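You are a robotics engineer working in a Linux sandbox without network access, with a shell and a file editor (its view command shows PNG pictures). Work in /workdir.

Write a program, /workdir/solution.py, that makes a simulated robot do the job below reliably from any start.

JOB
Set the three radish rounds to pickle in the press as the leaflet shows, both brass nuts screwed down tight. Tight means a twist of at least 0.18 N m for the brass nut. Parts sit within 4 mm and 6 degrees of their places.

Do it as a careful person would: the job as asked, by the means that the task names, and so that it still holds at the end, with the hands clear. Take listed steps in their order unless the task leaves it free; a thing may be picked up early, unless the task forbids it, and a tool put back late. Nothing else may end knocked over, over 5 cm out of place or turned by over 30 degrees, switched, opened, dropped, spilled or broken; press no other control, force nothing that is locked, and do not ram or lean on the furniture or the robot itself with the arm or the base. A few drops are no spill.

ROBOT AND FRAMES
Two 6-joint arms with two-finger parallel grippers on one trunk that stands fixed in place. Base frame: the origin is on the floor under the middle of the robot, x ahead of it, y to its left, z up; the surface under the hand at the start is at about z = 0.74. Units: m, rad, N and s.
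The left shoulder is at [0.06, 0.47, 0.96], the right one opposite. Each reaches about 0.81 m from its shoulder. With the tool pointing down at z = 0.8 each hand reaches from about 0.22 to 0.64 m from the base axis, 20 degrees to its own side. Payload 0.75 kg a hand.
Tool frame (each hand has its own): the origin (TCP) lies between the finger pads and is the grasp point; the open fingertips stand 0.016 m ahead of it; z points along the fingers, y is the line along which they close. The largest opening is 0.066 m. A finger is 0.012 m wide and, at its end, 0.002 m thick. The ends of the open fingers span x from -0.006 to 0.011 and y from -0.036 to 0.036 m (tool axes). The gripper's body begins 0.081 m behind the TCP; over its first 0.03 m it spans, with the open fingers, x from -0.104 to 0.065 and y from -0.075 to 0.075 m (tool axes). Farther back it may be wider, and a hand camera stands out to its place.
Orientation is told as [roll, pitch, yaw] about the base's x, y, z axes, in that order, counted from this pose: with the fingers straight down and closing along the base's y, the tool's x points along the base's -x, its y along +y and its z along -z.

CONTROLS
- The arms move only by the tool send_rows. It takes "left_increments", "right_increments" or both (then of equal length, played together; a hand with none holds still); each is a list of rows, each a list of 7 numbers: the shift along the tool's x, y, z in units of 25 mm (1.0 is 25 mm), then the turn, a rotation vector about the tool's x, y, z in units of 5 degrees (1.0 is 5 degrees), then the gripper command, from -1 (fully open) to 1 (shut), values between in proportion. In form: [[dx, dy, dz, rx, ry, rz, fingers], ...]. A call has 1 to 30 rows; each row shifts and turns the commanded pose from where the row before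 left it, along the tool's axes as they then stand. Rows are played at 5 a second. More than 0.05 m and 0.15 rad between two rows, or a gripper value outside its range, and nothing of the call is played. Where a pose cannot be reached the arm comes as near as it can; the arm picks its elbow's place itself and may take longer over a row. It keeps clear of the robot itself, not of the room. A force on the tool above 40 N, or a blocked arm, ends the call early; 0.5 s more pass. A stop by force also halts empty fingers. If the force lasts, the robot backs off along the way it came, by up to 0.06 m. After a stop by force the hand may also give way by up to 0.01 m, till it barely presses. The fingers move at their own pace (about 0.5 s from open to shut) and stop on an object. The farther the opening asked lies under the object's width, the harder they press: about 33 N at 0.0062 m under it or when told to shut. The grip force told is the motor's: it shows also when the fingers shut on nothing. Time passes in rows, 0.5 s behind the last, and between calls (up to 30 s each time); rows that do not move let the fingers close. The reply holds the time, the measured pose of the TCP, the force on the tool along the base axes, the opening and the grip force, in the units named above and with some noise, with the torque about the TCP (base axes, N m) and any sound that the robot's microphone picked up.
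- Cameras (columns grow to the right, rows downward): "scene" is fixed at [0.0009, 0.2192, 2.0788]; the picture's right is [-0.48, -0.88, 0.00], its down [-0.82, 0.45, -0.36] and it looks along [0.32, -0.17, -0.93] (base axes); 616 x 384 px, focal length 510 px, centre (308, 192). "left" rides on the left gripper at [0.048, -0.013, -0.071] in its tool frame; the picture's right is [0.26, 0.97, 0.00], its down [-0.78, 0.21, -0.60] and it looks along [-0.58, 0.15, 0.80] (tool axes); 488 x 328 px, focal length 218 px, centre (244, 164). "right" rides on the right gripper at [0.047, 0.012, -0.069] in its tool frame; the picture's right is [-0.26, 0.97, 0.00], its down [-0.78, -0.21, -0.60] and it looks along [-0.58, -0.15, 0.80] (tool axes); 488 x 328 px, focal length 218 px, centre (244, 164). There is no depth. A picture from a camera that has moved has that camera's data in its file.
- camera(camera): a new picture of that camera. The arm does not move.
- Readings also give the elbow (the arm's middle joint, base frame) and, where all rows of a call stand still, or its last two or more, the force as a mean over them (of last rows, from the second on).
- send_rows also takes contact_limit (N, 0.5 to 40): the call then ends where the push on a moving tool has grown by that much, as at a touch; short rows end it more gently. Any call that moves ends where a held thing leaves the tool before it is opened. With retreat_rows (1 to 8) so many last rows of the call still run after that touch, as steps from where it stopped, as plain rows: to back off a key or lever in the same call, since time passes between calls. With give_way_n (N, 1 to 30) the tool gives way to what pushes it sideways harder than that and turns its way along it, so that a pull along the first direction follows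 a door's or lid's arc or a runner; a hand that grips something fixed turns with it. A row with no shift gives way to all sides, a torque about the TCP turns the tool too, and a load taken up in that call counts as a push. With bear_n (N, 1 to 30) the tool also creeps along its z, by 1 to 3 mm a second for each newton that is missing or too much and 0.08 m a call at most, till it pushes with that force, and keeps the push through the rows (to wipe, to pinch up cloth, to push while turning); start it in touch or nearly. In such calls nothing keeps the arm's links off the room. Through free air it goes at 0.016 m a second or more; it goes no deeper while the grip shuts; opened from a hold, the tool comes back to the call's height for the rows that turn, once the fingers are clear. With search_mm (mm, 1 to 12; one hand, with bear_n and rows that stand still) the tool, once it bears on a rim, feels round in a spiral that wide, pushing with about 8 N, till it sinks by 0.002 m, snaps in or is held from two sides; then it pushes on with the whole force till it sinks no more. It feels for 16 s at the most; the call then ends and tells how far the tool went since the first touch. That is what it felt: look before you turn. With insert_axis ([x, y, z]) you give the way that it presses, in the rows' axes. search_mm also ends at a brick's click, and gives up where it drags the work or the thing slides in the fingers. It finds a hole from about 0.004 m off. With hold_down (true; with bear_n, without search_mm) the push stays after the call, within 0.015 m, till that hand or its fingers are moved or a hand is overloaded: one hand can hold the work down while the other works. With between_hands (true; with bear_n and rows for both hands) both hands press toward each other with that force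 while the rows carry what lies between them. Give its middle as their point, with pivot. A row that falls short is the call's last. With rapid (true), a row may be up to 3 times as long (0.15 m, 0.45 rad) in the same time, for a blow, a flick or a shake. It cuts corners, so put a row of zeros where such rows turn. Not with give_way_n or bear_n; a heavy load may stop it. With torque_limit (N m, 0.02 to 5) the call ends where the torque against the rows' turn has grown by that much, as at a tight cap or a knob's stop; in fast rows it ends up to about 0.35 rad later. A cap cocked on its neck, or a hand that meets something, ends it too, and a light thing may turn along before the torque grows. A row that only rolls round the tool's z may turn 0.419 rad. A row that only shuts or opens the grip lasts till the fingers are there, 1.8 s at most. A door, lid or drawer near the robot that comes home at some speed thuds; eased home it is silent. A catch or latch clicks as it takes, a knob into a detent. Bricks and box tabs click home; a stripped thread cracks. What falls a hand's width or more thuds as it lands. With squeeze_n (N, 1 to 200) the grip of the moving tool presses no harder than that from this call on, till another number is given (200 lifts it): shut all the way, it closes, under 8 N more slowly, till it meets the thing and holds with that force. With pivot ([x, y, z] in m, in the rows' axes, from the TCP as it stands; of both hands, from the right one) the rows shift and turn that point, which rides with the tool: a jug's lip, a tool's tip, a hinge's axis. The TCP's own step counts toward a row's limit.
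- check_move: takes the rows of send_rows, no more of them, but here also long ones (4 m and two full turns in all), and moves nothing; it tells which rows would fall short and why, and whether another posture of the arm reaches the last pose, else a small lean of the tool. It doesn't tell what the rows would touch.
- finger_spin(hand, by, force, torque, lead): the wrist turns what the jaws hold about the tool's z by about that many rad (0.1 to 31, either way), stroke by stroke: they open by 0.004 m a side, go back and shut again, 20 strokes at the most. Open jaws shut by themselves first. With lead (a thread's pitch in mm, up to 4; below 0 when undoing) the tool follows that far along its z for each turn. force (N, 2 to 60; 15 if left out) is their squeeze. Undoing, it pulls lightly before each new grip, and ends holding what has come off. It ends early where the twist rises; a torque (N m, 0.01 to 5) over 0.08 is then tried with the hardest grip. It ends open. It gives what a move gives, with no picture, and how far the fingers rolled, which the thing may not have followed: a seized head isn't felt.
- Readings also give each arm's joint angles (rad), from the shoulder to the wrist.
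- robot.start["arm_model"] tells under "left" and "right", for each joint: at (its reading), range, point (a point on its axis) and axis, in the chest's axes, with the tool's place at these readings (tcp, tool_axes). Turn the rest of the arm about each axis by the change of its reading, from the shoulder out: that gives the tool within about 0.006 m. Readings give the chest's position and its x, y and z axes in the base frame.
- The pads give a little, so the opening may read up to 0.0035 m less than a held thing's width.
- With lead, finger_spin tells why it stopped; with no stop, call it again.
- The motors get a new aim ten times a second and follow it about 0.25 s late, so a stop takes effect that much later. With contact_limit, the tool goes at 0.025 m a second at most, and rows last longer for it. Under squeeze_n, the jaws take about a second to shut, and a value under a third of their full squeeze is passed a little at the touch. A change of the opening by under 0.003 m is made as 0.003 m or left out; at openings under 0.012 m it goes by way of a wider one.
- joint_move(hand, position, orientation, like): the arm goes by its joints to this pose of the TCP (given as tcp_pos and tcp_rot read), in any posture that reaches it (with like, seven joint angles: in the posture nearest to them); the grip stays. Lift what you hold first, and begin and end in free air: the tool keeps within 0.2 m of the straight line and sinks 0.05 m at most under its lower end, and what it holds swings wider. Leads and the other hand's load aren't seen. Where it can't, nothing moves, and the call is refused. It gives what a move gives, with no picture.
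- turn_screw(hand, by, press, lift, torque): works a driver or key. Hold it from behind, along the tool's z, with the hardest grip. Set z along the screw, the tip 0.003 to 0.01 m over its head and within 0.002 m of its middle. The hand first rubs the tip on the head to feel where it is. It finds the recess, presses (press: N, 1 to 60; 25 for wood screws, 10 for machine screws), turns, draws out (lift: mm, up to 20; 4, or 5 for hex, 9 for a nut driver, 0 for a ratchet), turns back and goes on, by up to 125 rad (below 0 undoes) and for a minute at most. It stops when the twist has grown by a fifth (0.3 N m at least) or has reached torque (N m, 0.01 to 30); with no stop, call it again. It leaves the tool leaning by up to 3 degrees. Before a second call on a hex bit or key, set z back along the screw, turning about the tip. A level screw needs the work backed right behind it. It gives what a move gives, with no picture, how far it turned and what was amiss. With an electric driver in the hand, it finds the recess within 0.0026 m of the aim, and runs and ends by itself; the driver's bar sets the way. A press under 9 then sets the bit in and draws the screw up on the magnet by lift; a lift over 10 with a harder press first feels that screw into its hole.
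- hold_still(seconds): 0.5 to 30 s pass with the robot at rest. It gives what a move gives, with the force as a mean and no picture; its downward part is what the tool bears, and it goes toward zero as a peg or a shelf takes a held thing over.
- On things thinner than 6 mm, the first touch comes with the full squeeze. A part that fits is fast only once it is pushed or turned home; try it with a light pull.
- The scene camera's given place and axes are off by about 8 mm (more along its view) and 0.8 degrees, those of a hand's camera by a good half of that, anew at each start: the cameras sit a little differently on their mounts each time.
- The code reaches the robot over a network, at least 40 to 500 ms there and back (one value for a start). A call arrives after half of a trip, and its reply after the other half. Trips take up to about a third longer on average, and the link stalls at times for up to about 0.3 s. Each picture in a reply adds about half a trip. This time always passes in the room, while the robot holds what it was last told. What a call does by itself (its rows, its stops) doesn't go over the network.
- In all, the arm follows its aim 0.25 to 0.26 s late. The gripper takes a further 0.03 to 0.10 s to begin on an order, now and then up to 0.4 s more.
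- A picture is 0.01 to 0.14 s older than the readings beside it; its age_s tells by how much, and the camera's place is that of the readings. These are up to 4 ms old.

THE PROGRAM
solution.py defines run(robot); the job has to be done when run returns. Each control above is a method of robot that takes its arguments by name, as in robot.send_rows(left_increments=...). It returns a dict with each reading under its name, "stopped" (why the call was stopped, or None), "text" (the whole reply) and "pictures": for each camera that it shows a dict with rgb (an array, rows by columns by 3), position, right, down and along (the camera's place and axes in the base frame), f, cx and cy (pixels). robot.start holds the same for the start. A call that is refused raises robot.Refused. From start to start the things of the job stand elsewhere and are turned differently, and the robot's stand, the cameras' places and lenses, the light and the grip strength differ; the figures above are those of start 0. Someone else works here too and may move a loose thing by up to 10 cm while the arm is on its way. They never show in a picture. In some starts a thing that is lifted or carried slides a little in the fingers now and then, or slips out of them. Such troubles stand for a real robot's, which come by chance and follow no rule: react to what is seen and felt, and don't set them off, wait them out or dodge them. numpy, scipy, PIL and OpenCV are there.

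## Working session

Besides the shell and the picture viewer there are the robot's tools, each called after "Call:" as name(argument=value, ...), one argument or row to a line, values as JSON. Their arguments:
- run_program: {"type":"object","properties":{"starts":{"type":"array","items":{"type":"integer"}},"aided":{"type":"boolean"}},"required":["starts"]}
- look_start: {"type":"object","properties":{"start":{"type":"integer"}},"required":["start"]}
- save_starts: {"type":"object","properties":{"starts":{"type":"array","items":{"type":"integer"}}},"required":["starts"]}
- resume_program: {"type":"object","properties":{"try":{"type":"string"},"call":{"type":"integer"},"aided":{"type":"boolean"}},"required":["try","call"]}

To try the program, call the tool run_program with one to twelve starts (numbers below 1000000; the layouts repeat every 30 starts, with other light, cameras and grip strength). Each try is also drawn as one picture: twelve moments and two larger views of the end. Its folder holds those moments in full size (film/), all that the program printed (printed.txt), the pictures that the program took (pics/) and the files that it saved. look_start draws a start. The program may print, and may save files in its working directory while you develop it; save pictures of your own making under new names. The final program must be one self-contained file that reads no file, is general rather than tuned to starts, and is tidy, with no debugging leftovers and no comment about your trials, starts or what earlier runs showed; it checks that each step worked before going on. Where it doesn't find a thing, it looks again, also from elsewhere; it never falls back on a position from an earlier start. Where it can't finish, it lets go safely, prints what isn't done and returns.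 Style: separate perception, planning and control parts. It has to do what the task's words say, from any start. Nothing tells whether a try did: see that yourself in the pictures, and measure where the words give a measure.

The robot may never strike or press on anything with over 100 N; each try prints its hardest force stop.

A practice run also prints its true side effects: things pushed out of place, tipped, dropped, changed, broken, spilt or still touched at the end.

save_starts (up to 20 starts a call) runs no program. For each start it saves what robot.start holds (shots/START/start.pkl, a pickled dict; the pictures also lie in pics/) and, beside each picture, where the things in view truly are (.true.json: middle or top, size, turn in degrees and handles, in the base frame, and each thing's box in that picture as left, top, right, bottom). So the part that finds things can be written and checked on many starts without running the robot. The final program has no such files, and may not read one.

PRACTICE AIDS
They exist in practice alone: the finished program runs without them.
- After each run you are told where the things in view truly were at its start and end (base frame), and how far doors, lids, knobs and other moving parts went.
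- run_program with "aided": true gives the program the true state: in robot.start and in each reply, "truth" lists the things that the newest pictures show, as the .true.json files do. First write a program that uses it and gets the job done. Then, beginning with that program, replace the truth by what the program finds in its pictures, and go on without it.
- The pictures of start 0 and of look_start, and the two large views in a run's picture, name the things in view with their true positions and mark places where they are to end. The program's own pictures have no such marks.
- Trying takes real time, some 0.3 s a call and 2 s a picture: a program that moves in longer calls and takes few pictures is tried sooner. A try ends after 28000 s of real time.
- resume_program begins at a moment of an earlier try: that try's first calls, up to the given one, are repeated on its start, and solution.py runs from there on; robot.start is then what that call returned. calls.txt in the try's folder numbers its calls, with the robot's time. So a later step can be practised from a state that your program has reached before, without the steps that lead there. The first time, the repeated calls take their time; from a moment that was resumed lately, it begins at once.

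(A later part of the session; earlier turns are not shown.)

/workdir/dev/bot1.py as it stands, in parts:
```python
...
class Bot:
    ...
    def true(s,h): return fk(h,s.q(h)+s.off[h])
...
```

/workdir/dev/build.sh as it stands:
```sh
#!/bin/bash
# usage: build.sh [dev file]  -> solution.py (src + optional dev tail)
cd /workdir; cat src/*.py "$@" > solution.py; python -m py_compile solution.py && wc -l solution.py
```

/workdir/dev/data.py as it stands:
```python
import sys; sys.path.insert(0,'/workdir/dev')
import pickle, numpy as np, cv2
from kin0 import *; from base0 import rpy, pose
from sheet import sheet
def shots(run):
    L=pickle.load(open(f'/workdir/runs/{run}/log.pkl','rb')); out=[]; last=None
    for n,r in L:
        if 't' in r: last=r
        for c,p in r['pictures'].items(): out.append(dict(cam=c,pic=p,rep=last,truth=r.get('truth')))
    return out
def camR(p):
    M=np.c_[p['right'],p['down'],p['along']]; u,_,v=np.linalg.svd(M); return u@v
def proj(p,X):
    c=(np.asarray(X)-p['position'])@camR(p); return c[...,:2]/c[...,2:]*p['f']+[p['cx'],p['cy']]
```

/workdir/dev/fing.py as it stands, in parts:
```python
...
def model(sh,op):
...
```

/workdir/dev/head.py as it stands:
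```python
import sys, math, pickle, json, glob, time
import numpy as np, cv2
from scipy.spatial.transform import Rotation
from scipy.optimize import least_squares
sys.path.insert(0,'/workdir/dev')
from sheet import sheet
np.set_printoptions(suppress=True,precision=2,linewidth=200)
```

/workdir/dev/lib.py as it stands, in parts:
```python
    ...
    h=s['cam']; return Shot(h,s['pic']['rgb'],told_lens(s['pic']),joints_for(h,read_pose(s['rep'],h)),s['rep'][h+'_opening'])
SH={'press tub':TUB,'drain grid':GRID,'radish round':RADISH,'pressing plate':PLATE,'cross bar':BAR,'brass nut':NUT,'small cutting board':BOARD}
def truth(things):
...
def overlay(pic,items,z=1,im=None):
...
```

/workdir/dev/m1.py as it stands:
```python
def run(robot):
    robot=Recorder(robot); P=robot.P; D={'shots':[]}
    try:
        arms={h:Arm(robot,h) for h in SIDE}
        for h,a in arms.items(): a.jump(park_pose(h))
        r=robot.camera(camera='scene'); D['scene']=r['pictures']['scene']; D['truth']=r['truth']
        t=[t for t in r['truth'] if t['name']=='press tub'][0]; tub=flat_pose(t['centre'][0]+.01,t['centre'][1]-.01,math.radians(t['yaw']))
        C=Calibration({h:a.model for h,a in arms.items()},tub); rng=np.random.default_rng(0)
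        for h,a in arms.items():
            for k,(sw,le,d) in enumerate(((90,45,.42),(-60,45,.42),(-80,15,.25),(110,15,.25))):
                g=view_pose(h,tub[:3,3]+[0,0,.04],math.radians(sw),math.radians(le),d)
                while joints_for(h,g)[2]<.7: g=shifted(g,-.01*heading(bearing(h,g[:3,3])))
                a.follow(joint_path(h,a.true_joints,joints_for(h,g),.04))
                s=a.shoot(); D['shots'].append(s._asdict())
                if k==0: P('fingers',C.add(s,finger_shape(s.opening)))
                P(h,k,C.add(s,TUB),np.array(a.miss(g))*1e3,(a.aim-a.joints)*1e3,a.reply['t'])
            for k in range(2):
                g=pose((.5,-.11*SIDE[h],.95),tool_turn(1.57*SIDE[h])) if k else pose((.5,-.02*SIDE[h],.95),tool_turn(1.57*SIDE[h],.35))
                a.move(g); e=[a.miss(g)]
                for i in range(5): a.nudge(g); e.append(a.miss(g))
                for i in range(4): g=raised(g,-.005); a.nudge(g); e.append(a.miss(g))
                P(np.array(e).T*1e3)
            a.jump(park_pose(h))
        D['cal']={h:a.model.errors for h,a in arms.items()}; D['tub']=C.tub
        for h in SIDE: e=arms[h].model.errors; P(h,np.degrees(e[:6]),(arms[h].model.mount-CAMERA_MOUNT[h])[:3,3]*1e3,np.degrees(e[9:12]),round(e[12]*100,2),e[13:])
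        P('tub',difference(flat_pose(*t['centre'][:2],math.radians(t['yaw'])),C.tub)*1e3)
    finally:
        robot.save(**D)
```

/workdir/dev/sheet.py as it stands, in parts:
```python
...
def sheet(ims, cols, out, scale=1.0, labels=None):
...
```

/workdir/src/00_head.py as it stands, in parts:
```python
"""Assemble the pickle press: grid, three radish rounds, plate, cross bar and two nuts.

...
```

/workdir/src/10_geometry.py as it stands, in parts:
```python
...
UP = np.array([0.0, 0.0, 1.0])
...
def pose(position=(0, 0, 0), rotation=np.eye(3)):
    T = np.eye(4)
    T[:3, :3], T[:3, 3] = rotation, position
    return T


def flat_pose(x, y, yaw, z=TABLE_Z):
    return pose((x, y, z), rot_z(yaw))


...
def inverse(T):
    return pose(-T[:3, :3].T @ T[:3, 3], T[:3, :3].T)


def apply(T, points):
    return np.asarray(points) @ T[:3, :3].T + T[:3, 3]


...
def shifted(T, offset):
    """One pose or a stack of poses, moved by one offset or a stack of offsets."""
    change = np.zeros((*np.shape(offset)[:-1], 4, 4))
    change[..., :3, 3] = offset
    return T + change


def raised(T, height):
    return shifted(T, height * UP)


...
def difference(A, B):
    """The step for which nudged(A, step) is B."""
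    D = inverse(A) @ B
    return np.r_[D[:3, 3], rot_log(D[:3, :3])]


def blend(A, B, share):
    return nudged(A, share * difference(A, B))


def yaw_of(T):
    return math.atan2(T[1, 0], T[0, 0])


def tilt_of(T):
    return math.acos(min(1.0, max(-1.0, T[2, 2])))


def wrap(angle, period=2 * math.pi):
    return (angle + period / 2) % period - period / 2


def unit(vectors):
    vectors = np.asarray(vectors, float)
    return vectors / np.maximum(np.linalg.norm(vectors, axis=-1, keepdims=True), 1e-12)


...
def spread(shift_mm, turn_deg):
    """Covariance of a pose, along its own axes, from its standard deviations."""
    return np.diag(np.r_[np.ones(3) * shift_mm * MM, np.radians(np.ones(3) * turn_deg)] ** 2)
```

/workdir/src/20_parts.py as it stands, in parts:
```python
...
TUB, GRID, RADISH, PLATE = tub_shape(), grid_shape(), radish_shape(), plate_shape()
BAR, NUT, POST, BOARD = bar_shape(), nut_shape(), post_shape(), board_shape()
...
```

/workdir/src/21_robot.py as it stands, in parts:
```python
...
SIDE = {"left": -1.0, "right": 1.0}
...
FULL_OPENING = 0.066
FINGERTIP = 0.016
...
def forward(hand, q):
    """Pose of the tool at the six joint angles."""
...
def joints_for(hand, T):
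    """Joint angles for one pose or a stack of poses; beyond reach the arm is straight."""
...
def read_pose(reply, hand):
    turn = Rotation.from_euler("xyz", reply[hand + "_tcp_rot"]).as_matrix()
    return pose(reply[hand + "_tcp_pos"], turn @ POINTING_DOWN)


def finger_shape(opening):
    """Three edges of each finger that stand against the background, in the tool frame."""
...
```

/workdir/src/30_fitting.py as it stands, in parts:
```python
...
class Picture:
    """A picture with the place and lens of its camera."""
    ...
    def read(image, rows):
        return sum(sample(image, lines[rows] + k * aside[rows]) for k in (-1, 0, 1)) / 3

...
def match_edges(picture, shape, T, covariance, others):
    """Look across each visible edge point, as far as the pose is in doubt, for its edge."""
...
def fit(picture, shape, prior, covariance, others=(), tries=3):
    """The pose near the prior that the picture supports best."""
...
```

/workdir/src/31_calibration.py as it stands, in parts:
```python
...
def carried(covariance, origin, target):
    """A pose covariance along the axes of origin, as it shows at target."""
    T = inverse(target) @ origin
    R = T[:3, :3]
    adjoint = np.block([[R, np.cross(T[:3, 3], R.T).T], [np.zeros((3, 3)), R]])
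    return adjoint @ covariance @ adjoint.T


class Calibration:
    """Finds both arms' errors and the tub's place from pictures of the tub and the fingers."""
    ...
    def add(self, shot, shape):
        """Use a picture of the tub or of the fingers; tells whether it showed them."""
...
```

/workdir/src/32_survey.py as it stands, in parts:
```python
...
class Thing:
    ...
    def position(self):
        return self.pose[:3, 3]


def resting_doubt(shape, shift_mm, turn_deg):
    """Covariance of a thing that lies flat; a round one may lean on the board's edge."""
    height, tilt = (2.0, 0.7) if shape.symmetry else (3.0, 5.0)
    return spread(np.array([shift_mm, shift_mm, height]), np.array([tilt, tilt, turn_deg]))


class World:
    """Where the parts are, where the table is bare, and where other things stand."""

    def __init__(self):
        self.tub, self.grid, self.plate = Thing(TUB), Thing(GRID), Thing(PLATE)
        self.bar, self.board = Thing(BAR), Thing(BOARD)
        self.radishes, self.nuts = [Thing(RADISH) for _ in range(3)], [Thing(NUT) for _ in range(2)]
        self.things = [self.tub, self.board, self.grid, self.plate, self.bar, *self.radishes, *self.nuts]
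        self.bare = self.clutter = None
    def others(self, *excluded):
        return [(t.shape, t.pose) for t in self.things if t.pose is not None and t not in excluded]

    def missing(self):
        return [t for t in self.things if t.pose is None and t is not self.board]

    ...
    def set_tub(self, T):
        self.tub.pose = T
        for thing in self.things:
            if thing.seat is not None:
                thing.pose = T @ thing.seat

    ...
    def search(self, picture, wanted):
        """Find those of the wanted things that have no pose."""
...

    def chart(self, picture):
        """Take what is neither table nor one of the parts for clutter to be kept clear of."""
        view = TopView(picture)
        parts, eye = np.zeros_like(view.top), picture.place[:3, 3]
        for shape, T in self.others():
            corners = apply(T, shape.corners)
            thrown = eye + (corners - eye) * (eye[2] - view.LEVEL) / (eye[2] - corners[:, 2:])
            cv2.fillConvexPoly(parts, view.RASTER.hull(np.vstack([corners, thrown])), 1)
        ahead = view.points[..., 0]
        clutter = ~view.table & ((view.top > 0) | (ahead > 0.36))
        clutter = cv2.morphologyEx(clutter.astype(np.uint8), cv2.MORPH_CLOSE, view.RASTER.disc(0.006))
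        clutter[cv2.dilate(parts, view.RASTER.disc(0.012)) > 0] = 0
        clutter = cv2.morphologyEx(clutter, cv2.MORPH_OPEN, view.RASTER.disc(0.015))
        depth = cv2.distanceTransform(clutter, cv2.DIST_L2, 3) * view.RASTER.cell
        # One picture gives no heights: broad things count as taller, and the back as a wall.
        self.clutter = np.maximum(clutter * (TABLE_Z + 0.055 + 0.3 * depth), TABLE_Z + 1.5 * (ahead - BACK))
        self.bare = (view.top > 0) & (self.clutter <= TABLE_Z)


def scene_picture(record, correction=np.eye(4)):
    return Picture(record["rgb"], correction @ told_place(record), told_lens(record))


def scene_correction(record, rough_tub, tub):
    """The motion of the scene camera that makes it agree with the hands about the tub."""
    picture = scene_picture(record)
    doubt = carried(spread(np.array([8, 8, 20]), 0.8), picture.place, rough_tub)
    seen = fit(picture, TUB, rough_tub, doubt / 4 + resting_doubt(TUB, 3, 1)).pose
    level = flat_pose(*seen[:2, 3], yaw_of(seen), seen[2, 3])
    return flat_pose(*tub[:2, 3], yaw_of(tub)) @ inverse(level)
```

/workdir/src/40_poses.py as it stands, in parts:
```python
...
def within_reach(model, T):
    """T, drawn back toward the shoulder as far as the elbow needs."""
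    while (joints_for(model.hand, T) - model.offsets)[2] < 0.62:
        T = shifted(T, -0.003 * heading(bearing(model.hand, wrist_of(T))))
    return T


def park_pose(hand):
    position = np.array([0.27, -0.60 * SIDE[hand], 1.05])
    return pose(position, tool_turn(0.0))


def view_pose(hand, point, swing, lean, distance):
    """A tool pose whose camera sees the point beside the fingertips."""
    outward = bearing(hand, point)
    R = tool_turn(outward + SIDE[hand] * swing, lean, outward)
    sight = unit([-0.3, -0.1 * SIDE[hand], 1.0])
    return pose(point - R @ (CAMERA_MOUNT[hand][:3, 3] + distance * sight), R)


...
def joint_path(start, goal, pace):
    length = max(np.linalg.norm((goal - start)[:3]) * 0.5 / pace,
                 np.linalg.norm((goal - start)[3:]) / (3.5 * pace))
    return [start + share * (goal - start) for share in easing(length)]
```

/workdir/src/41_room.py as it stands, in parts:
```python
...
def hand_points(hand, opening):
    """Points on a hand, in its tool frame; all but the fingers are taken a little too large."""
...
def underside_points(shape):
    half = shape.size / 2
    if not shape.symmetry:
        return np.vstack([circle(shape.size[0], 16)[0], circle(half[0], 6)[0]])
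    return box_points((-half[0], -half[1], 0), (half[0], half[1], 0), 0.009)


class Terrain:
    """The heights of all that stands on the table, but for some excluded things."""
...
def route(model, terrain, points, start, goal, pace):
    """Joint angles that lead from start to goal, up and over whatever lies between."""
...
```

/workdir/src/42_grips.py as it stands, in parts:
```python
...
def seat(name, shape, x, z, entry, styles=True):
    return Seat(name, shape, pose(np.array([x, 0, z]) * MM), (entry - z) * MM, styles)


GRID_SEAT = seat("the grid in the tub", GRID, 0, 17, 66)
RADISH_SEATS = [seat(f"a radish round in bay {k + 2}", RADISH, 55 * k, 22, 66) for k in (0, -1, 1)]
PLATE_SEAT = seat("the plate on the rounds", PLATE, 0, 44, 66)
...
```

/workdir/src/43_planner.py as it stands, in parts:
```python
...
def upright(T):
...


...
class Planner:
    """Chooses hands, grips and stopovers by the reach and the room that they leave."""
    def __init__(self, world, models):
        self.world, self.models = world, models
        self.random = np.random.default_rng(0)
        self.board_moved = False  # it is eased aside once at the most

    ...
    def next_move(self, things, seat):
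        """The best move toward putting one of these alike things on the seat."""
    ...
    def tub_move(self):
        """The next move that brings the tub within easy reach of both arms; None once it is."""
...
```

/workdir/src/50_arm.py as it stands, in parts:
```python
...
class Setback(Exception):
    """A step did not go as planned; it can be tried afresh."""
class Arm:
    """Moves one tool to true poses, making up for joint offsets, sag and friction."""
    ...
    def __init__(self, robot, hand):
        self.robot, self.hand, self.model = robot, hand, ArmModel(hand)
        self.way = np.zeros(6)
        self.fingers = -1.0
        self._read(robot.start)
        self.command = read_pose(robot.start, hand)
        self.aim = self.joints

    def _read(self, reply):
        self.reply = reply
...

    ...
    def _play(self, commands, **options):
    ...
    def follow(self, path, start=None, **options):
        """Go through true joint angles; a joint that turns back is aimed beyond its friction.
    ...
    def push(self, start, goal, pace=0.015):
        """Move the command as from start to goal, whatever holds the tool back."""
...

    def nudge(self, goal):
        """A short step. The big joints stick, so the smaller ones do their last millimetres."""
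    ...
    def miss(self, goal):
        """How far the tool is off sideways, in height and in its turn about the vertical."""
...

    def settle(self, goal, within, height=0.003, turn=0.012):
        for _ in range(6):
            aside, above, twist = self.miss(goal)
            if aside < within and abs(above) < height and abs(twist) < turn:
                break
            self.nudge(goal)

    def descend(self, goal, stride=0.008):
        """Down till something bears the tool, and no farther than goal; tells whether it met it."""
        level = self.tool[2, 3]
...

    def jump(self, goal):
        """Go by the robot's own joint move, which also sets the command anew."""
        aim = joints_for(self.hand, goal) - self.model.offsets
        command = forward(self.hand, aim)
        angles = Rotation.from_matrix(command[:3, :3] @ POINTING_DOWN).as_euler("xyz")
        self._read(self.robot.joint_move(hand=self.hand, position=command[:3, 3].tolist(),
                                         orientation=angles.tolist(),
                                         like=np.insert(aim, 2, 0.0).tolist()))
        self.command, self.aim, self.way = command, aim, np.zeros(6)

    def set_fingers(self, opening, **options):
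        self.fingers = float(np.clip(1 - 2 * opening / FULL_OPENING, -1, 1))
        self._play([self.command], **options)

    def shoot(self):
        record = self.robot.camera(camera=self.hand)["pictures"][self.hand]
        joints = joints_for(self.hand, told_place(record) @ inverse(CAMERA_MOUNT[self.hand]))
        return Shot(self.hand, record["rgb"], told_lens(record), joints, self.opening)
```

View /workdir/tmp/a.png

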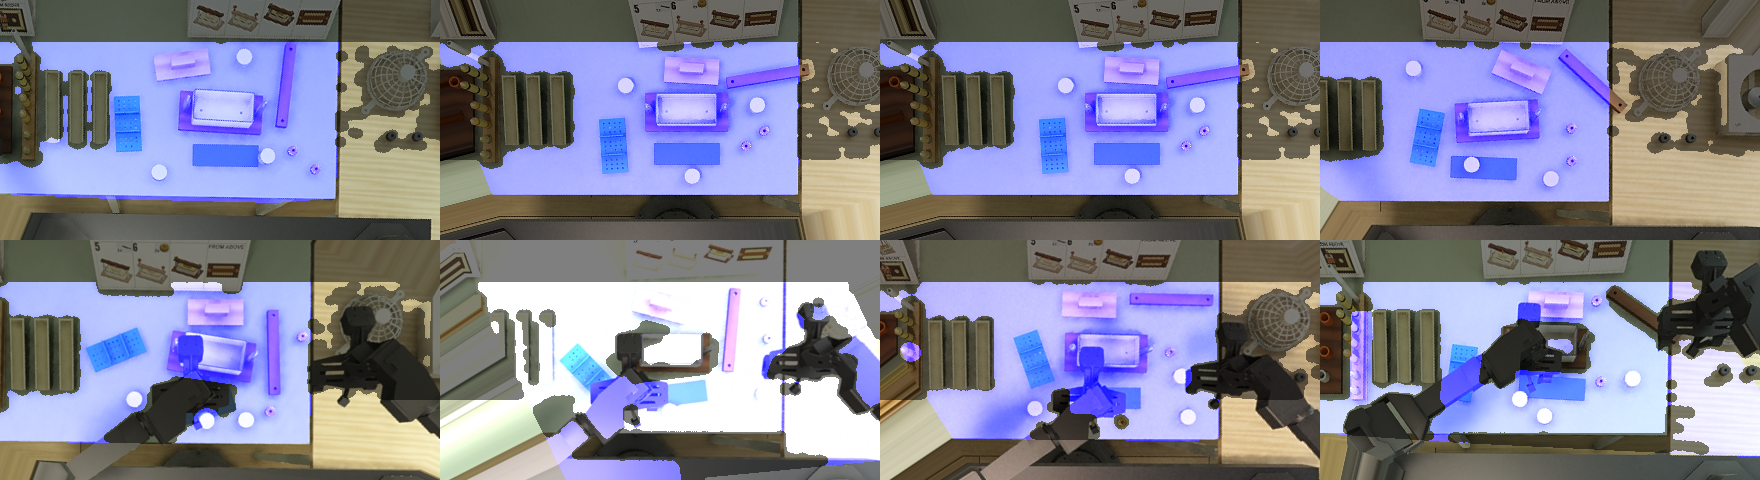

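```bash
cd /workdir && cat > src/60_bench.py <<'E'


# ======================================================================================
# Control: moving about the table and looking at it
# ======================================================================================

class Bench:
    """Both arms, of which one works at a time, and what the cameras tell of the table."""

    # Swing and lean (degrees) and distance of the views from which an arm is calibrated.
    CALIBRATION_VIEWS = ((90, 45, 0.42), (-60, 45, 0.42), (-80, 15, 0.25), (110, 15, 0.25))

    def __init__(self, robot):
        self.robot, self.world = robot, World()
        self.arms = {hand: Arm(robot, hand) for hand in SIDE}
        self.models = {hand: arm.model for hand, arm in self.arms.items()}
        self.parked, self.correction = set(), np.eye(4)

    def travel(self, arm, goal):
        points, held = hand_points(arm.hand, FULL_OPENING), [arm.load] if arm.load else []
        if arm.load:
            points = np.vstack([points, apply(arm.hold, underside_points(arm.load.shape))])
        arm.follow(route(arm.model, Terrain(self.world, *held), points, arm.tool,
                         within_reach(arm.model, goal), 0.025 if arm.load else 0.04))

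    def park(self, *hands):
        for hand in sorted(set(hands) - self.parked):
            if self.world.clutter is not None:
                self.travel(self.arms[hand], park_pose(hand))
            self.arms[hand].jump(park_pose(hand))
            self.parked.add(hand)

    def use(self, hand):
        self.park(*(other for other in SIDE if other != hand))
        self.parked.discard(hand)
        return self.arms[hand]

    def overview(self):
        self.park(*SIDE)
        return self.robot.camera(camera="scene")["pictures"]["scene"]

    def calibrate(self):
        world, record = self.world, self.overview()
        world.search(scene_picture(record), [world.tub])
        if world.tub.pose is None:
            raise Setback("the tub is not to be seen")
        calibration = Calibration(self.models, world.tub.pose)
        for hand in SIDE:
            arm, seen = self.use(hand), 0
            for k, (swing, lean, distance) in enumerate(self.CALIBRATION_VIEWS):
                view = view_pose(hand, world.tub.position + 0.04 * UP, *np.radians([swing, lean]), distance)
                arm.follow(joint_path(arm.true_joints, joints_for(hand, within_reach(arm.model, view)), 0.04))
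                shot = arm.shoot()
                if k == 0:
                    calibration.add(shot, finger_shape(shot.opening))
                seen += calibration.add(shot, TUB)
            if seen < 3:
                raise Setback(f"the {hand} camera does not show the tub")
        self.correction = scene_correction(record, world.tub.pose, calibration.tub)
        world.set_tub(calibration.tub)

    def survey(self):
        """Find everything that is not yet in the tub afresh."""
        world, picture = self.world, scene_picture(self.overview(), self.correction)
        world.renew(picture)
        world.chart(picture)
        if world.missing():
            raise Setback(f"the {world.missing()[0].shape.name} is not to be seen")

    def picture(self, arm):
        """A picture from the hand; what the hand holds is placed in it."""
        picture = arm.model.picture(arm.shoot())
        if arm.load:
            tool, thing = picture.place @ inverse(arm.model.mount), arm.load
            expected = tool @ arm.hold
            sighting = fit(picture, thing.shape, expected, carried(HOLD_DOUBT, tool, expected))
            if sighting.support < 0.4:
                raise Setback(f"the {thing.shape.name} has shifted in the fingers")
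            thing.pose, arm.hold = sighting.pose, inverse(tool) @ sighting.pose
        return picture

    def locate(self, picture, thing, shift_mm, turn_deg):
        """Correct the pose of a thing that lies about where it is expected."""
        seated = [t for t in self.world.things if t.seat is not None] if thing.shape is TUB else []
        sighting = fit(picture, thing.shape, thing.pose, resting_doubt(thing.shape, shift_mm, turn_deg),
                       self.world.others(thing))
        if sighting.support < 0.5 or sighting.count < 12:
            raise Setback(f"the {thing.shape.name} is not where it was")
        thing.pose = sighting.pose
        for other in seated:
            other.pose = thing.pose @ other.seat
E
cat > src/61_skills.py <<'E'


# ======================================================================================
# Control: carrying, sliding and drawing things
# ======================================================================================

def approach(bench, arm, thing, local, clearance):
    """Bring the tool over its pose along the thing's axes, by sight; returns that pose."""
    bench.travel(arm, raised(upright(thing.pose) @ local, clearance + 0.045))
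    bench.locate(bench.picture(arm), thing, 6, 4)
    hover = within_reach(arm.model, raised(upright(thing.pose) @ local, clearance))
    arm.move(hover)
    arm.settle(hover, 0.003, 0.005, 0.03)
    bench.locate(bench.picture(arm), thing, 2, 1.5)
    return upright(thing.pose) @ local


def grasp(arm, goal, grips, opening):
    """Go down round the thing and close on it."""
    arm.set_fingers(opening)
    arm.settle(raised(goal, arm.miss(goal)[1]), 0.002, 0.005)
    arm.descend(goal, stride=0.012)
    if arm.miss(goal)[1] > 0.008:
        raise Setback("the fingers came down on something")
    arm.settle(goal, 0.002)
    arm.set_fingers(0.0, squeeze_n=grips.squeeze)
    if abs(arm.opening - grips.width) > 0.005:
        raise Setback("the fingers did not close on the part")


def rise(arm, height):
    arm.move(within_reach(arm.model, raised(arm.tool, height)), 0.01)


def depth_of(shape, grip):
    """How far the fingertips reach below the thing's top."""
    return shape.corners[:, 2].max() - apply(grip, [0, 0, FINGERTIP])[2] + 0.004


def pick(bench, carry):
    thing, arm = carry.thing, bench.use(carry.hand)
    thing.pose = thing.pose @ carry.turn
    arm.set_fingers(FULL_OPENING)
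    goal = approach(bench, arm, thing, carry.grip, depth_of(thing.shape, carry.grip) + 0.012)
    grasp(arm, goal, GRIPS[thing.shape], carry.opening)
    arm.load, arm.hold = thing, inverse(carry.grip)
    rise(arm, 0.03)
    return arm


def release(arm, gap):
    thing, depth = arm.load, depth_of(arm.load.shape, inverse(arm.hold))
    thing.pose, arm.load = arm.tool @ arm.hold, None
    arm.set_fingers(GRIPS[thing.shape].width + gap)
    return depth


def put_down(bench, arm, target):
    thing = arm.load
    bench.travel(arm, raised(target @ inverse(arm.hold), 0.035))
    bench.picture(arm)
    goal = target @ inverse(arm.hold)
    arm.move(raised(goal, 0.012))
    arm.descend(raised(goal, -0.016))
    rise(arm, release(arm, 0.014) + 0.03)
    arm.set_fingers(FULL_OPENING)
    thing.pose = flat_pose(*thing.position[:2], yaw_of(thing.pose), target[2, 3])
    bench.locate(bench.picture(arm), thing, 4, 3)


def line_up(bench, arm, local, height):
    """Hold the load so high over its pose along the tub's axes, by sight; returns the tool's goal."""
    tub = bench.world.tub
    bench.travel(arm, raised(tub.pose @ local @ inverse(arm.hold), height + 0.025))
    for doubt in (4, 2):
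        bench.locate(bench.picture(arm), tub, doubt, doubt / 2)
        goal = tub.pose @ local @ inverse(arm.hold)
        arm.settle(raised(goal, height), 0.001)
    return goal


def put_in_tub(bench, arm, seat, local):
    thing, tub = arm.load, bench.world.tub
    goal = line_up(bench, arm, local, seat.entry + 0.008)
    arm.descend(raised(goal, 0.006))
    arm.settle(raised(goal, arm.miss(goal)[1]), 0.001)
    arm.descend(raised(goal, -0.016), stride=0.006)
    if arm.miss(goal)[1] > 0.008:
        raise Setback(f"the {thing.shape.name} does not go in")
    release(arm, 0.005)
    rise(arm, 0.075)
    arm.set_fingers(FULL_OPENING)
    picture = bench.picture(arm)
    thing.pose = tub.pose @ local
    bench.locate(picture, tub, 2, 1)
    bench.locate(picture, thing, 3, 2)
    thing.seat = inverse(tub.pose) @ thing.pose


def slide(bench, plan):
    """Press shut fingertips on the thing and take it along."""
    thing, arm = plan.thing, bench.use(plan.hand)
    arm.set_fingers(FULL_OPENING)
    press = approach(bench, arm, thing, inverse(upright(thing.pose)) @ plan.press, 0.02)
    arm.set_fingers(0.0, squeeze_n=200)
    arm.descend(raised(press, -0.016))
    press = arm.tool
    arm.push(press, raised(press, -0.011))
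    haul(arm, shifted(press, plan.shift))
    thing.pose = shifted(thing.pose, (arm.tool - press)[:3, 3] * [1, 1, 0])
    rise(arm, 0.05)


def haul(arm, goal):
    """Draw something along the table; the command leads by as much as friction needs."""
    way = unit((goal - arm.tool)[:3, 3] * [1, 1, 0])
    aim = arm.aim
    start = arm.tool
    for _ in range(6):
        rest = (goal - arm.tool)[:3, 3] * [1, 1, 0]
        if rest @ way < 0.003 or np.linalg.norm(forward(arm.hand, arm.aim)[:3, 3] - forward(arm.hand, arm.joints)[:3, 3]) > 0.06:
            break
        arm.push(arm.tool, shifted(arm.tool, rest), 0.008)
    arm.relax()


def drag(bench, plan):
    """Take the tub by a post and draw it along."""
    tub, arm = bench.world.tub, bench.use(plan.hand)
    arm.set_fingers(FULL_OPENING)
    local = plan.post @ plan.grip
    goal = approach(bench, arm, tub, local, depth_of(TUB, local) + 0.012)
    grasp(arm, goal, GRIPS[POST], GRIPS[POST].width + 0.016)
    start = arm.tool
    haul(arm, shifted(start, plan.shift))
    post = (tub.pose @ plan.post + arm.tool - start)[:2, 3]
    along = unit(post - (tub.pose @ inverse(plan.post))[:2, 3]) * np.sign(plan.post[0, 3])
    bench.world.set_tub(flat_pose(*(post - along * plan.post[0, 3]), math.atan2(*along[::-1]), tub.pose[2, 3]))
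    arm.set_fingers(GRIPS[POST].width + 0.016)
    rise(arm, depth_of(TUB, local) + 0.03)
    arm.set_fingers(FULL_OPENING)
    bench.locate(bench.picture(arm), tub, 8, 5)
E
cat > src/70_job.py <<'E'


# ======================================================================================
# The job
# ======================================================================================

class Job:
    def __init__(self, robot):
        self.bench = Bench(robot)
        self.world = self.bench.world
        self.planner = Planner(self.world, self.bench.models)

    def perform(self, move):
        bench = self.bench
        if isinstance(move, Slide):
            slide(bench, move)
            bench.survey()
        elif isinstance(move, Drag):
            drag(bench, move)
        elif move.seat is None:
            put_down(bench, pick(bench, move), move.target)
        else:
            local = inverse(self.world.tub.pose) @ move.target
            put_in_tub(bench, pick(bench, move), move.seat, local)

    def place_tub(self):
        for _ in range(8):
            move = self.planner.tub_move()
            if move is None:
                return
            self.perform(move)

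    def fill(self, seat):
        for _ in range(8):
            move = self.planner.next_move([t for t in self.world.things
                                           if t.shape is seat.shape and t.seat is None], seat)
            if move is None:
                break
            self.perform(move)
            if isinstance(move, Carry) and move.seat:
                return
        raise Setback("no way was found")
E
python - <<'E'
p='/workdir/src/50_arm.py'; s=open(p).read()
s=s.replace('''        self.fingers = -1.0
''','''        self.fingers = -1.0
        self.load = self.hold = None  # the thing in the fingers, and its pose along the tool's axes
''')
s=s.replace('''    def jump(self, goal):''','''    def relax(self):
        """Take the command back to where the tool is, so that it no longer pushes."""
        self.aim, self.way = self.joints + self.sag, np.zeros(6)
        self._play([blend(self.command, forward(self.hand, self.aim), share) for share in (0.5, 1.0)])

    def note_sag(self):
        """In free air: by how much the aim has to differ from the joints just to hold them."""
        self.sag = self.aim - self.joints - self.way * self.FRICTION

    def jump(self, goal):''')
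s=s.replace("        self.way = np.zeros(6)\n        self.fingers","        self.way, self.sag = np.zeros(6), np.zeros(6)\n        self.fingers")
s=s.replace('''        self.fingers = float(np.clip(1 - 2 * opening / FULL_OPENING, -1, 1))
        self._play([self.command], **options)''','''        fingers = float(np.clip(1 - 2 * opening / FULL_OPENING, -1, 1))
        if fingers != self.fingers:
            self.fingers = fingers
            self._play([self.command], **options)''')
s=s.replace('''            self.nudge(goal)

    def descend''','''            self.nudge(goal)
        self.note_sag()

    def descend''')
open(p,'w').write(s)
p='/workdir/src/32_survey.py'; s=open(p).read()
s=s.replace('''    def chart(self, picture):''','''    def renew(self, picture):
        """Drop the poses that the picture does not bear out, and search for those things."""
        for thing in self.things:
            if thing.pose is not None and thing.seat is None:
                sighting = fit(picture, thing.shape, thing.pose, resting_doubt(thing.shape, 5, 3),
                               self.others(thing), tries=1)
                if sighting.support < 0.45 or sighting.count < 12:
                    thing.pose = None
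                elif np.abs(apply(sighting.pose - thing.pose, thing.shape.corners)).max() > 0.006:
                    thing.pose = sighting.pose
        self.search(picture, self.things)
        if self.tub.pose is not None:
            self.set_tub(self.tub.pose)

    def chart(self, picture):''')
s=s.replace('''class World:''','''# How a thing may sit in the fingers, along the tool's axes.
HOLD_DOUBT = spread(np.array([2.5, 1.0, 3.0]), np.array([1.5, 3.0, 1.5]))


class World:''')
open(p,'w').write(s)
E
cat > dev/rec.py <<'E'

import pickle, time, traceback
np.set_printoptions(suppress=True,precision=1,linewidth=200)
class Recorder:
    def __init__(s,robot): s._r=robot; s.start=robot.start; s.Refused=robot.Refused; s.log=[('start',{},robot.start)]; s.out=open('dev.txt','w'); s.truth=robot.start.get('truth'); s.t=0; s.n=0; s.fits=[]
    def __getattr__(s,name):
        if name.startswith('__'): raise AttributeError(name)
        def call(**kw):
            rep=getattr(s._r,name)(**kw); s.n+=1; s.log.append((name,kw,{k:v for k,v in dict(rep).items() if k!='pictures' or name=='camera'})); s.truth=rep.get('truth') or s.truth; s.t=rep.get('t',s.t); return rep
        return call
    def P(s,*a): print(f'[{s.n} {s.t:.0f}s]',*a,file=s.out,flush=True)
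    def save(s,**extra): pickle.dump(dict(log=s.log,fits=s.fits,**extra),open('log.pkl','wb'))
_SH={'press tub':TUB,'drain grid':GRID,'radish round':RADISH,'pressing plate':PLATE,'cross bar':BAR,'brass nut':NUT,'small cutting board':BOARD}
def instrument(robot):
    G=globals(); P=robot.P; old_fit=G['fit']
    def fit_(picture,shape,prior,cov,others=(),tries=3):
        s=old_fit(picture,shape,prior,cov,others,tries)
        if picture.rgb.shape[0]==328 and shape.name!='fingers' and abs(picture.place[2,3])>.1:
            d=difference(prior,s.pose); tr=[t for t in robot.truth or [] if _SH.get(t['name']) is shape]; e=''
            if tr:
                c=apply(s.pose,[0,0,shape.corners[:,2].max()/2]); t=min(tr,key=lambda t:np.linalg.norm(c-t['centre'])); e=f"err {(c-t['centre'])*1e3} yaw {math.degrees(wrap(yaw_of(s.pose)-math.radians(t['yaw']),math.pi)) if shape.symmetry else 0:.1f} tilt {math.degrees(tilt_of(s.pose)):.1f}/{t.get('tilt')}"
            robot.fits.append(dict(n=robot.n,place=picture.place,lens=picture.lens,blocked=np.packbits(picture.blocked),shape=shape.name,prior=prior,cov=cov,pose=s.pose,others=[(a.name,b) for a,b in others],truth=robot.truth))
            P('   fit',shape.name[:5],f'{s.support:.2f}/{s.count}',d[:3]*1e3,np.degrees(d[3:]),e)
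        return s
    G['fit']=fit_
    for name in ('settle','descend'):
        def wrapm(old,name=name):
            def f(self,goal,*a,**k):
                n=robot.n; r=old(self,goal,*a,**k); P('  ',name,self.hand[0],robot.n-n,np.array(self.miss(goal))*1e3,r if r is not None else ''); return r
            return f
        setattr(Arm,name,wrapm(getattr(Arm,name)))
    old_f=Arm.set_fingers
    def sf(self,o,**k):
        n=robot.n; old_f(self,o,**k)
        if robot.n>n and o<.066: P('   fingers',round(o*1e3),'->',round(self.opening*1e3,1),self.reply[self.hand+'_gripper_force'])
    Arm.set_fingers=sf
    old_p=Job.perform
    def perform(self,m):
        checkpoint(self,robot)
        if isinstance(m,Carry): P('CARRY',m.thing.shape.name,m.hand,'lean',round(math.degrees(math.asin(-m.grip[2,0]))),'merit',round(m.merit,1),m.thing.position[:2]*1e3,'->',m.seat.name if m.seat else m.target[:2,3]*1e3)
        elif isinstance(m,Slide): P('SLIDE',m.thing.shape.name,m.hand,round(math.degrees(math.acos(-m.press[2,2]))),m.thing.position[:2]*1e3,m.shift[:2]*1e3)
        else: P('DRAG',m.hand,m.shift[:2]*1e3)
        old_p(self,m)
    Job.perform=perform
def checkpoint(job,robot):
    b=job.bench; W=b.world
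    pickle.dump(dict(arms={h:{k:(v if k not in('load',) else v and W.things.index(v)) for k,v in a.__dict__.items() if k not in('robot','model','reply')} for h,a in b.arms.items()},errors={h:m.errors for h,m in b.models.items()},
        things=[(t.pose,t.seat) for t in W.things],bare=W.bare,clutter=W.clutter,parked=b.parked,correction=b.correction,board_moved=job.planner.board_moved,n=robot.n),open(f'cp{robot.n}.pkl','wb'))
def restore(job,robot,path):
    d=pickle.load(open(path,'rb')); b=job.bench; W=b.world
    for h,a in b.arms.items():
        a.__dict__.update(d['arms'][h]); a.model.errors=d['errors'][h]
        if a.load is not None: a.load=W.things[a.load]
    for t,(p,s) in zip(W.things,d['things']): t.pose,t.seat=p,s
    W.bare,W.clutter,b.parked,b.correction,job.planner.board_moved=d['bare'],d['clutter'],d['parked'],d['correction'],d['board_moved']; robot.n=d['n']
E
cat > dev/j1.py <<'E'
def run(robot):
    robot=Recorder(robot); instrument(robot); job=Job(robot); P=robot.P
    try:
        job.bench.calibrate(); job.bench.survey(); P('surveyed')
        job.place_tub()
        for s in (GRID_SEAT,*RADISH_SEATS,PLATE_SEAT): job.fill(s)
        checkpoint(job,robot); job.bench.park(*SIDE)
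    except Exception: P(traceback.format_exc())
    finally: robot.save(errors={h:m.errors for h,m in job.bench.models.items()})
E
python - <<'E'
p='/workdir/src/50_arm.py'; s=open(p).read()
s=s.replace('''        self._read(robot.start)
        self.command = read_pose(robot.start, hand)''','''        self._read(robot.start)
        self.command = read_pose(robot.start, hand)''')
open(p,'w').write(s)
E
dev/build.sh dev/rec.py dev/j1.py
```

```text
1888 solution.py
```

Call:
run_program(
  starts=[7],
  aided=true,
)

```text
start 7: the program ran to its end; ended at 252 s after 135 calls; force stops 0; side effects: pp grid is still touched; pp grid does not stay where it was left; picture: runs/015_start7/film.png
truly, at the start (base frame, m): radish round middle [0.344, 0.228, 0.751], turned -60.0 degrees; radish round middle [0.309, 0.087, 0.751], turned 22.0 degrees; radish round middle [0.298, -0.191, 0.751], turned -10.0 degrees; press tub middle [0.484, 0.046, 0.799], turned -92.0 degrees; drain grid middle [0.51, 0.318, 0.751], turned -12.0 degrees; pressing plate middle [0.644, 0.158, 0.76], turned -84.0 degrees; cross bar middle [0.497, -0.12, 0.748], turned 0.0 degrees; brass nut middle [0.612, -0.18, 0.749], turned -70.0 degrees; brass nut middle [0.494, -0.202, 0.749], turned 82.0 degrees; small cutting board middle [0.372, 0.07, 0.743], turned -90.0 degrees; noodle chute middle [0.497, 0.448, 0.764], turned 180.0 degrees; noodle chute middle [0.497, 0.518, 0.764], turned 180.0 degrees; thumb nut middle [0.437, -0.43, 0.75], turned -90.0 degrees
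truly, at the end (base frame, m): radish round middle [0.344, 0.228, 0.751], turned -60.0 degrees; radish round middle [0.309, 0.087, 0.751], turned 22.0 degrees; radish round middle [0.298, -0.191, 0.751], turned -10.0 degrees; press tub middle [0.47, 0.017, 0.799], turned -90.0 degrees; drain grid middle [0.467, 0.018, 0.851], turned -91.0 degrees; pressing plate middle [0.644, 0.158, 0.76], turned -84.0 degrees; cross bar middle [0.586, -0.118, 0.748], turned 68.0 degrees; brass nut middle [0.612, -0.18, 0.749], turned -70.0 degrees; brass nut middle [0.494, -0.202, 0.749], turned 82.0 degrees; small cutting board middle [0.372, 0.07, 0.743], turned -90.0 degrees; thumb nut middle [0.437, -0.51, 0.75], turned -90.0 degrees; leaflet middle [0.82, 0.102, 0.873], turned -93.0 degrees; thumb nut middle [0.437, -0.43, 0.75], turned -90.0 degrees; noodle chute middle [0.497, 0.448, 0.764], turned 180.0 degrees
```

```bash
cd /workdir; cat runs/015_start7/dev.txt; wc -l src/*.py | tail -1
```

```text
[24 64s] surveyed
[24 64s] CARRY bar right lean -8 merit 3.7 [ 500.6 -124.5] -> [ 585. -130.]
[26 74s]    fit bar 1.00/100 [ 1.8 -0.2  2.6] [-0.2  0.3  0.4] err [ 1.6 -4.2  2.9] yaw -0.6 tilt 1.0/0
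[28 77s]    settle r 1 [ 1.1 -1.7  5.1] 
[29 77s]    fit bar 1.00/95 [ 1.   0.6 -0.8] [-0.1 -0.  -0.1] err [ 0.7 -4.8  2.1] yaw -0.8 tilt 0.9/0
[30 78s]    fingers 48 -> 48.1 0.0
[30 78s]    settle r 0 [1.1 0.  6.4] 
[33 82s]    descend r 3 [ 0.2  1.4 -2.7] False
[33 82s]    settle r 0 [ 0.2  1.4 -2.7] 
[34 84s]    fingers 0 -> 31.0 33.0
[39 103s]    fit bar 1.00/77 [ 1.  -0.8 -0.2] [-1.7  1.7  0.4] err [ 0.6 -9.4  3. ] yaw -1.4 tilt 2.5/1
[44 109s]    descend r 4 [ 2.8 17.1 -3.1] True
[45 110s]    fingers 46 -> 46.1 0.1
[48 113s]    fit bar 1.00/91 [-1.   0.3  3.4] [-0.1  1.4 -0.1] err [ 1.5 -9.   3.4] yaw -0.8 tilt 1.4/0
[48 113s] DRAG right [-10.7 -34.7]
[52 129s]    fit tub 1.00/177 [-0.6  1.8  0.1] [0.6 0.1 0. ] err [ 5.6 -4.2  5.1] yaw -1.3 tilt 0.6/0
[54 132s]    settle r 1 [0.7 1.5 6.3] 
[55 132s]    fit tub 0.94/163 [-0.3  0.6  0.1] [0. 0. 0.] err [ 5.  -4.4  5.2] yaw -1.3 tilt 0.5/0
[56 134s]    fingers 34 -> 33.9 0.1
[56 134s]    settle r 0 [0.6 0.  7.1] 
[62 141s]    descend r 6 [2.  1.4 1.5] False
[62 141s]    settle r 0 [2.  1.4 1.5] 
[63 142s]    fingers 0 -> 17.7 32.5
[68 149s]    fingers 34 -> 33.6 0.1
[71 152s]    fit tub 0.99/182 [0.4 0.2 0.3] [-0.5 -0.1  0.6] err [ 5.3 -4.2  5.5] yaw -0.3 tilt 0.5/0
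[71 152s] DRAG right [ 8.  -4.5]
[74 161s]    fit tub 0.99/91 [-0.  -0.7 -1.2] [-0.3  0.2 -0.1] err [ 5.7 -4.1  4.4] yaw -0.5 tilt 0.8/0
[75 163s]    settle r 0 [ 1.9  1.8 -9.7] 
[76 163s]    fit tub 0.89/68 [-0.4  0.6 -0.3] [-0.  -0.1  0.1] err [ 5.1 -4.5  4. ] yaw -0.4 tilt 0.8/0
[77 165s]    fingers 34 -> 33.6 0.1
[78 166s]    settle r 1 [ 0.5 -0.9 -4.5] 
[84 173s]    descend r 6 [ 2.2  0.2 -1.1] False
[85 174s]    settle r 1 [ 1.7 -1.2  1. ] 
[86 175s]    fingers 0 -> 17.7 33.0
[90 180s]    fingers 34 -> 33.6 0.1
[93 184s]    fit tub 0.89/68 [-0.   0.3  0.2] [-0.8  0.1  0. ] err [ 4.2 -5.   4.2] yaw -0.5 tilt 0.8/0
[93 184s] DRAG left [-15.4  -1.5]
[97 197s]    fit tub 0.97/171 [1.6 1.1 1.5] [ 0.2 -0.5 -0.2] err [ 3.3 -3.9  5.7] yaw -0.7 tilt 0.7/0
[98 199s]    settle l 0 [1.8 1.6 1.1] 
[99 199s]    fit tub 0.98/161 [ 0.3  0.  -0.2] [ 0.1 -0.1 -0. ] err [ 3.4 -3.7  5.5] yaw -0.7 tilt 0.8/0
[100 201s]    fingers 34 -> 33.9 0.0
[100 201s]    settle l 0 [ 1.6  0.  -1.9] 
[106 208s]    descend l 6 [ 0.2  2.  -2.4] False
[106 208s]    settle l 0 [ 0.2  2.  -2.4] 
[107 209s]    fingers 0 -> 17.7 33.0
[113 216s]    fingers 34 -> 33.6 0.1
[116 220s]    fit tub 0.98/162 [-0.3 -0.4 -0.2] [-0.7 -0.6 -0.1] err [ 4.1 -3.9  5.3] yaw -1.2 tilt 0.9/0
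[116 220s] CARRY grid left lean -20 merit 3.5 [522.4 314.9] -> the grid in the tub
[118 226s]    fit grid 0.85/124 [ 7.1 -1.9  1. ] [ 0.3 -0.3  0.4] err [5.9 0.3 2.3] yaw -0.5 tilt 0.2/0
[119 228s]    settle l 0 [ 1.5  0.9 -3.3] 
[120 228s]    fit grid 0.84/109 [-1.1 -0.2 -0.5] [0.  0.  0.1] err [6.9 0.2 1.7] yaw -0.4 tilt 0.3/0
[121 230s]    fingers 19 -> 18.6 0.1
[121 230s]    settle l 0 [ 0.2  0.  -0.7] 
[124 233s]    descend l 3 [ 2.6  3.9 -0.5] False
[130 239s]    settle l 6 [ 2.7  3.3 -5.3] 
[131 242s]    fingers 0 -> 3.2 20.6
[135 252s]    fit grid 0.70/52 [-2.5 -0.5 -4.7] [-0.5  0.5 -0.7] err [ 6.7 -4.  -0.1] yaw -0.9 tilt 1.0/1
[135 252s]    fit tub 0.31/5 [-1.1 -0.  -0.1] [ 0.   0.  -0.3] err [ 4.  -5.   5.2] yaw -1.5 tilt 0.9/0
[135 252s] Traceback (most recent call last):
  File "solution.py", line 1885, in run
    for s in (GRID_SEAT,*RADISH_SEATS,PLATE_SEAT): job.fill(s)
                                                   ~~~~~~~~^^^
  File "solution.py", line 1821, in fill
    self.perform(move)
    ~~~~~~~~~~~~^^^^^^
  File "solution.py", line 1867, in perform
    old_p(self,m)
    ~~~~~^^^^^^^^
  File "solution.py", line 1806, in perform
    put_in_tub(bench, pick(bench, move), move.seat, local)
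    ~~~~~~~~~~^^^^^^^^^^^^^^^^^^^^^^^^^^^^^^^^^^^^^^^^^^^^
  File "solution.py", line 1724, in put_in_tub
    goal = line_up(bench, arm, local, seat.entry + 0.008)
  File "solution.py", line 1716, in line_up
    bench.locate(bench.picture(arm), tub, doubt, doubt / 2)
    ~~~~~~~~~~~~^^^^^^^^^^^^^^^^^^^^^^^^^^^^^^^^^^^^^^^^^^^
  File "solution.py", line 1637, in locate
    raise Setback(f"the {thing.shape.name} is not where it was")
<run_path>.Setback: the tub is not where it was

 1824 total
```

```bash
cd /workdir && wc -l src/*.py && cat > dev/show.py <<'E'
exec(open('/workdir/dev/lib.py').read())
NAMED={s.name:s for s in (TUB,GRID,RADISH,PLATE,BAR,NUT,BOARD)}
def load(run):
    d=pickle.load(open(glob.glob(f'/workdir/runs/{run}*/log.pkl')[0],'rb')); off=d.get('offset',0)
    for f in d['fits']:
        rep=d['log'][f['n']-off][2]; f['hand']=list(rep['pictures'])[0]; f['rec']=rep['pictures'][f['hand']]; p=Picture(f['rec']['rgb'],f['place'],f['lens']); p.blocked=np.unpackbits(f['blocked']).reshape(328,488); f['pic']=p
        f['others']=[(NAMED[a],b) for a,b in f['others']]; f['shape']=NAMED[f['shape']]
    return d
if __name__=='__main__':
    d=load(sys.argv[1]); ns=eval(sys.argv[2]); z=float(sys.argv[3]) if len(sys.argv)>3 else 1; ims=[]
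    for n in ns:
        fs=[f for f in d['fits'] if f['n']==n]
        if fs: ims.append(overlay(fs[0]['pic'],[(f['shape'],f['pose'],match_edges(f['pic'],f['shape'],f['pose'],spread(.1,.1),f['others'])) for f in fs],z))
        else: ims.append(cv2.resize(list(d['log'][n-d.get('offset',0)][2]['pictures'].values())[0]['rgb'][:,:,::-1].astype(np.uint8),(int(488*z),int(328*z))))
    sheet(ims,max(1,int(1950//(488*z))),'/workdir/tmp/a.png',1,ns)
E
python dev/show.py 015 "[29,39,48,76,120,135]" 1.3; python - <<'E'
import json
print({tuple(t['foot_top_z']) for s in range(30) for t in json.load(open(f'/workdir/shots/{s}/pics/000_scene.true.json'))['things'] if t['name']=='press tub'})
E
```

```text
   15 src/00_head.py
  103 src/10_geometry.py
  170 src/20_parts.py
   87 src/21_robot.py
  214 src/30_fitting.py
  125 src/31_calibration.py
  241 src/32_survey.py
   60 src/40_poses.py
   87 src/41_room.py
   54 src/42_grips.py
  234 src/43_planner.py
  159 src/50_arm.py
   91 src/60_bench.py
  142 src/61_skills.py
   42 src/70_job.py
 1824 total
{(0.74, 0.859)}
```

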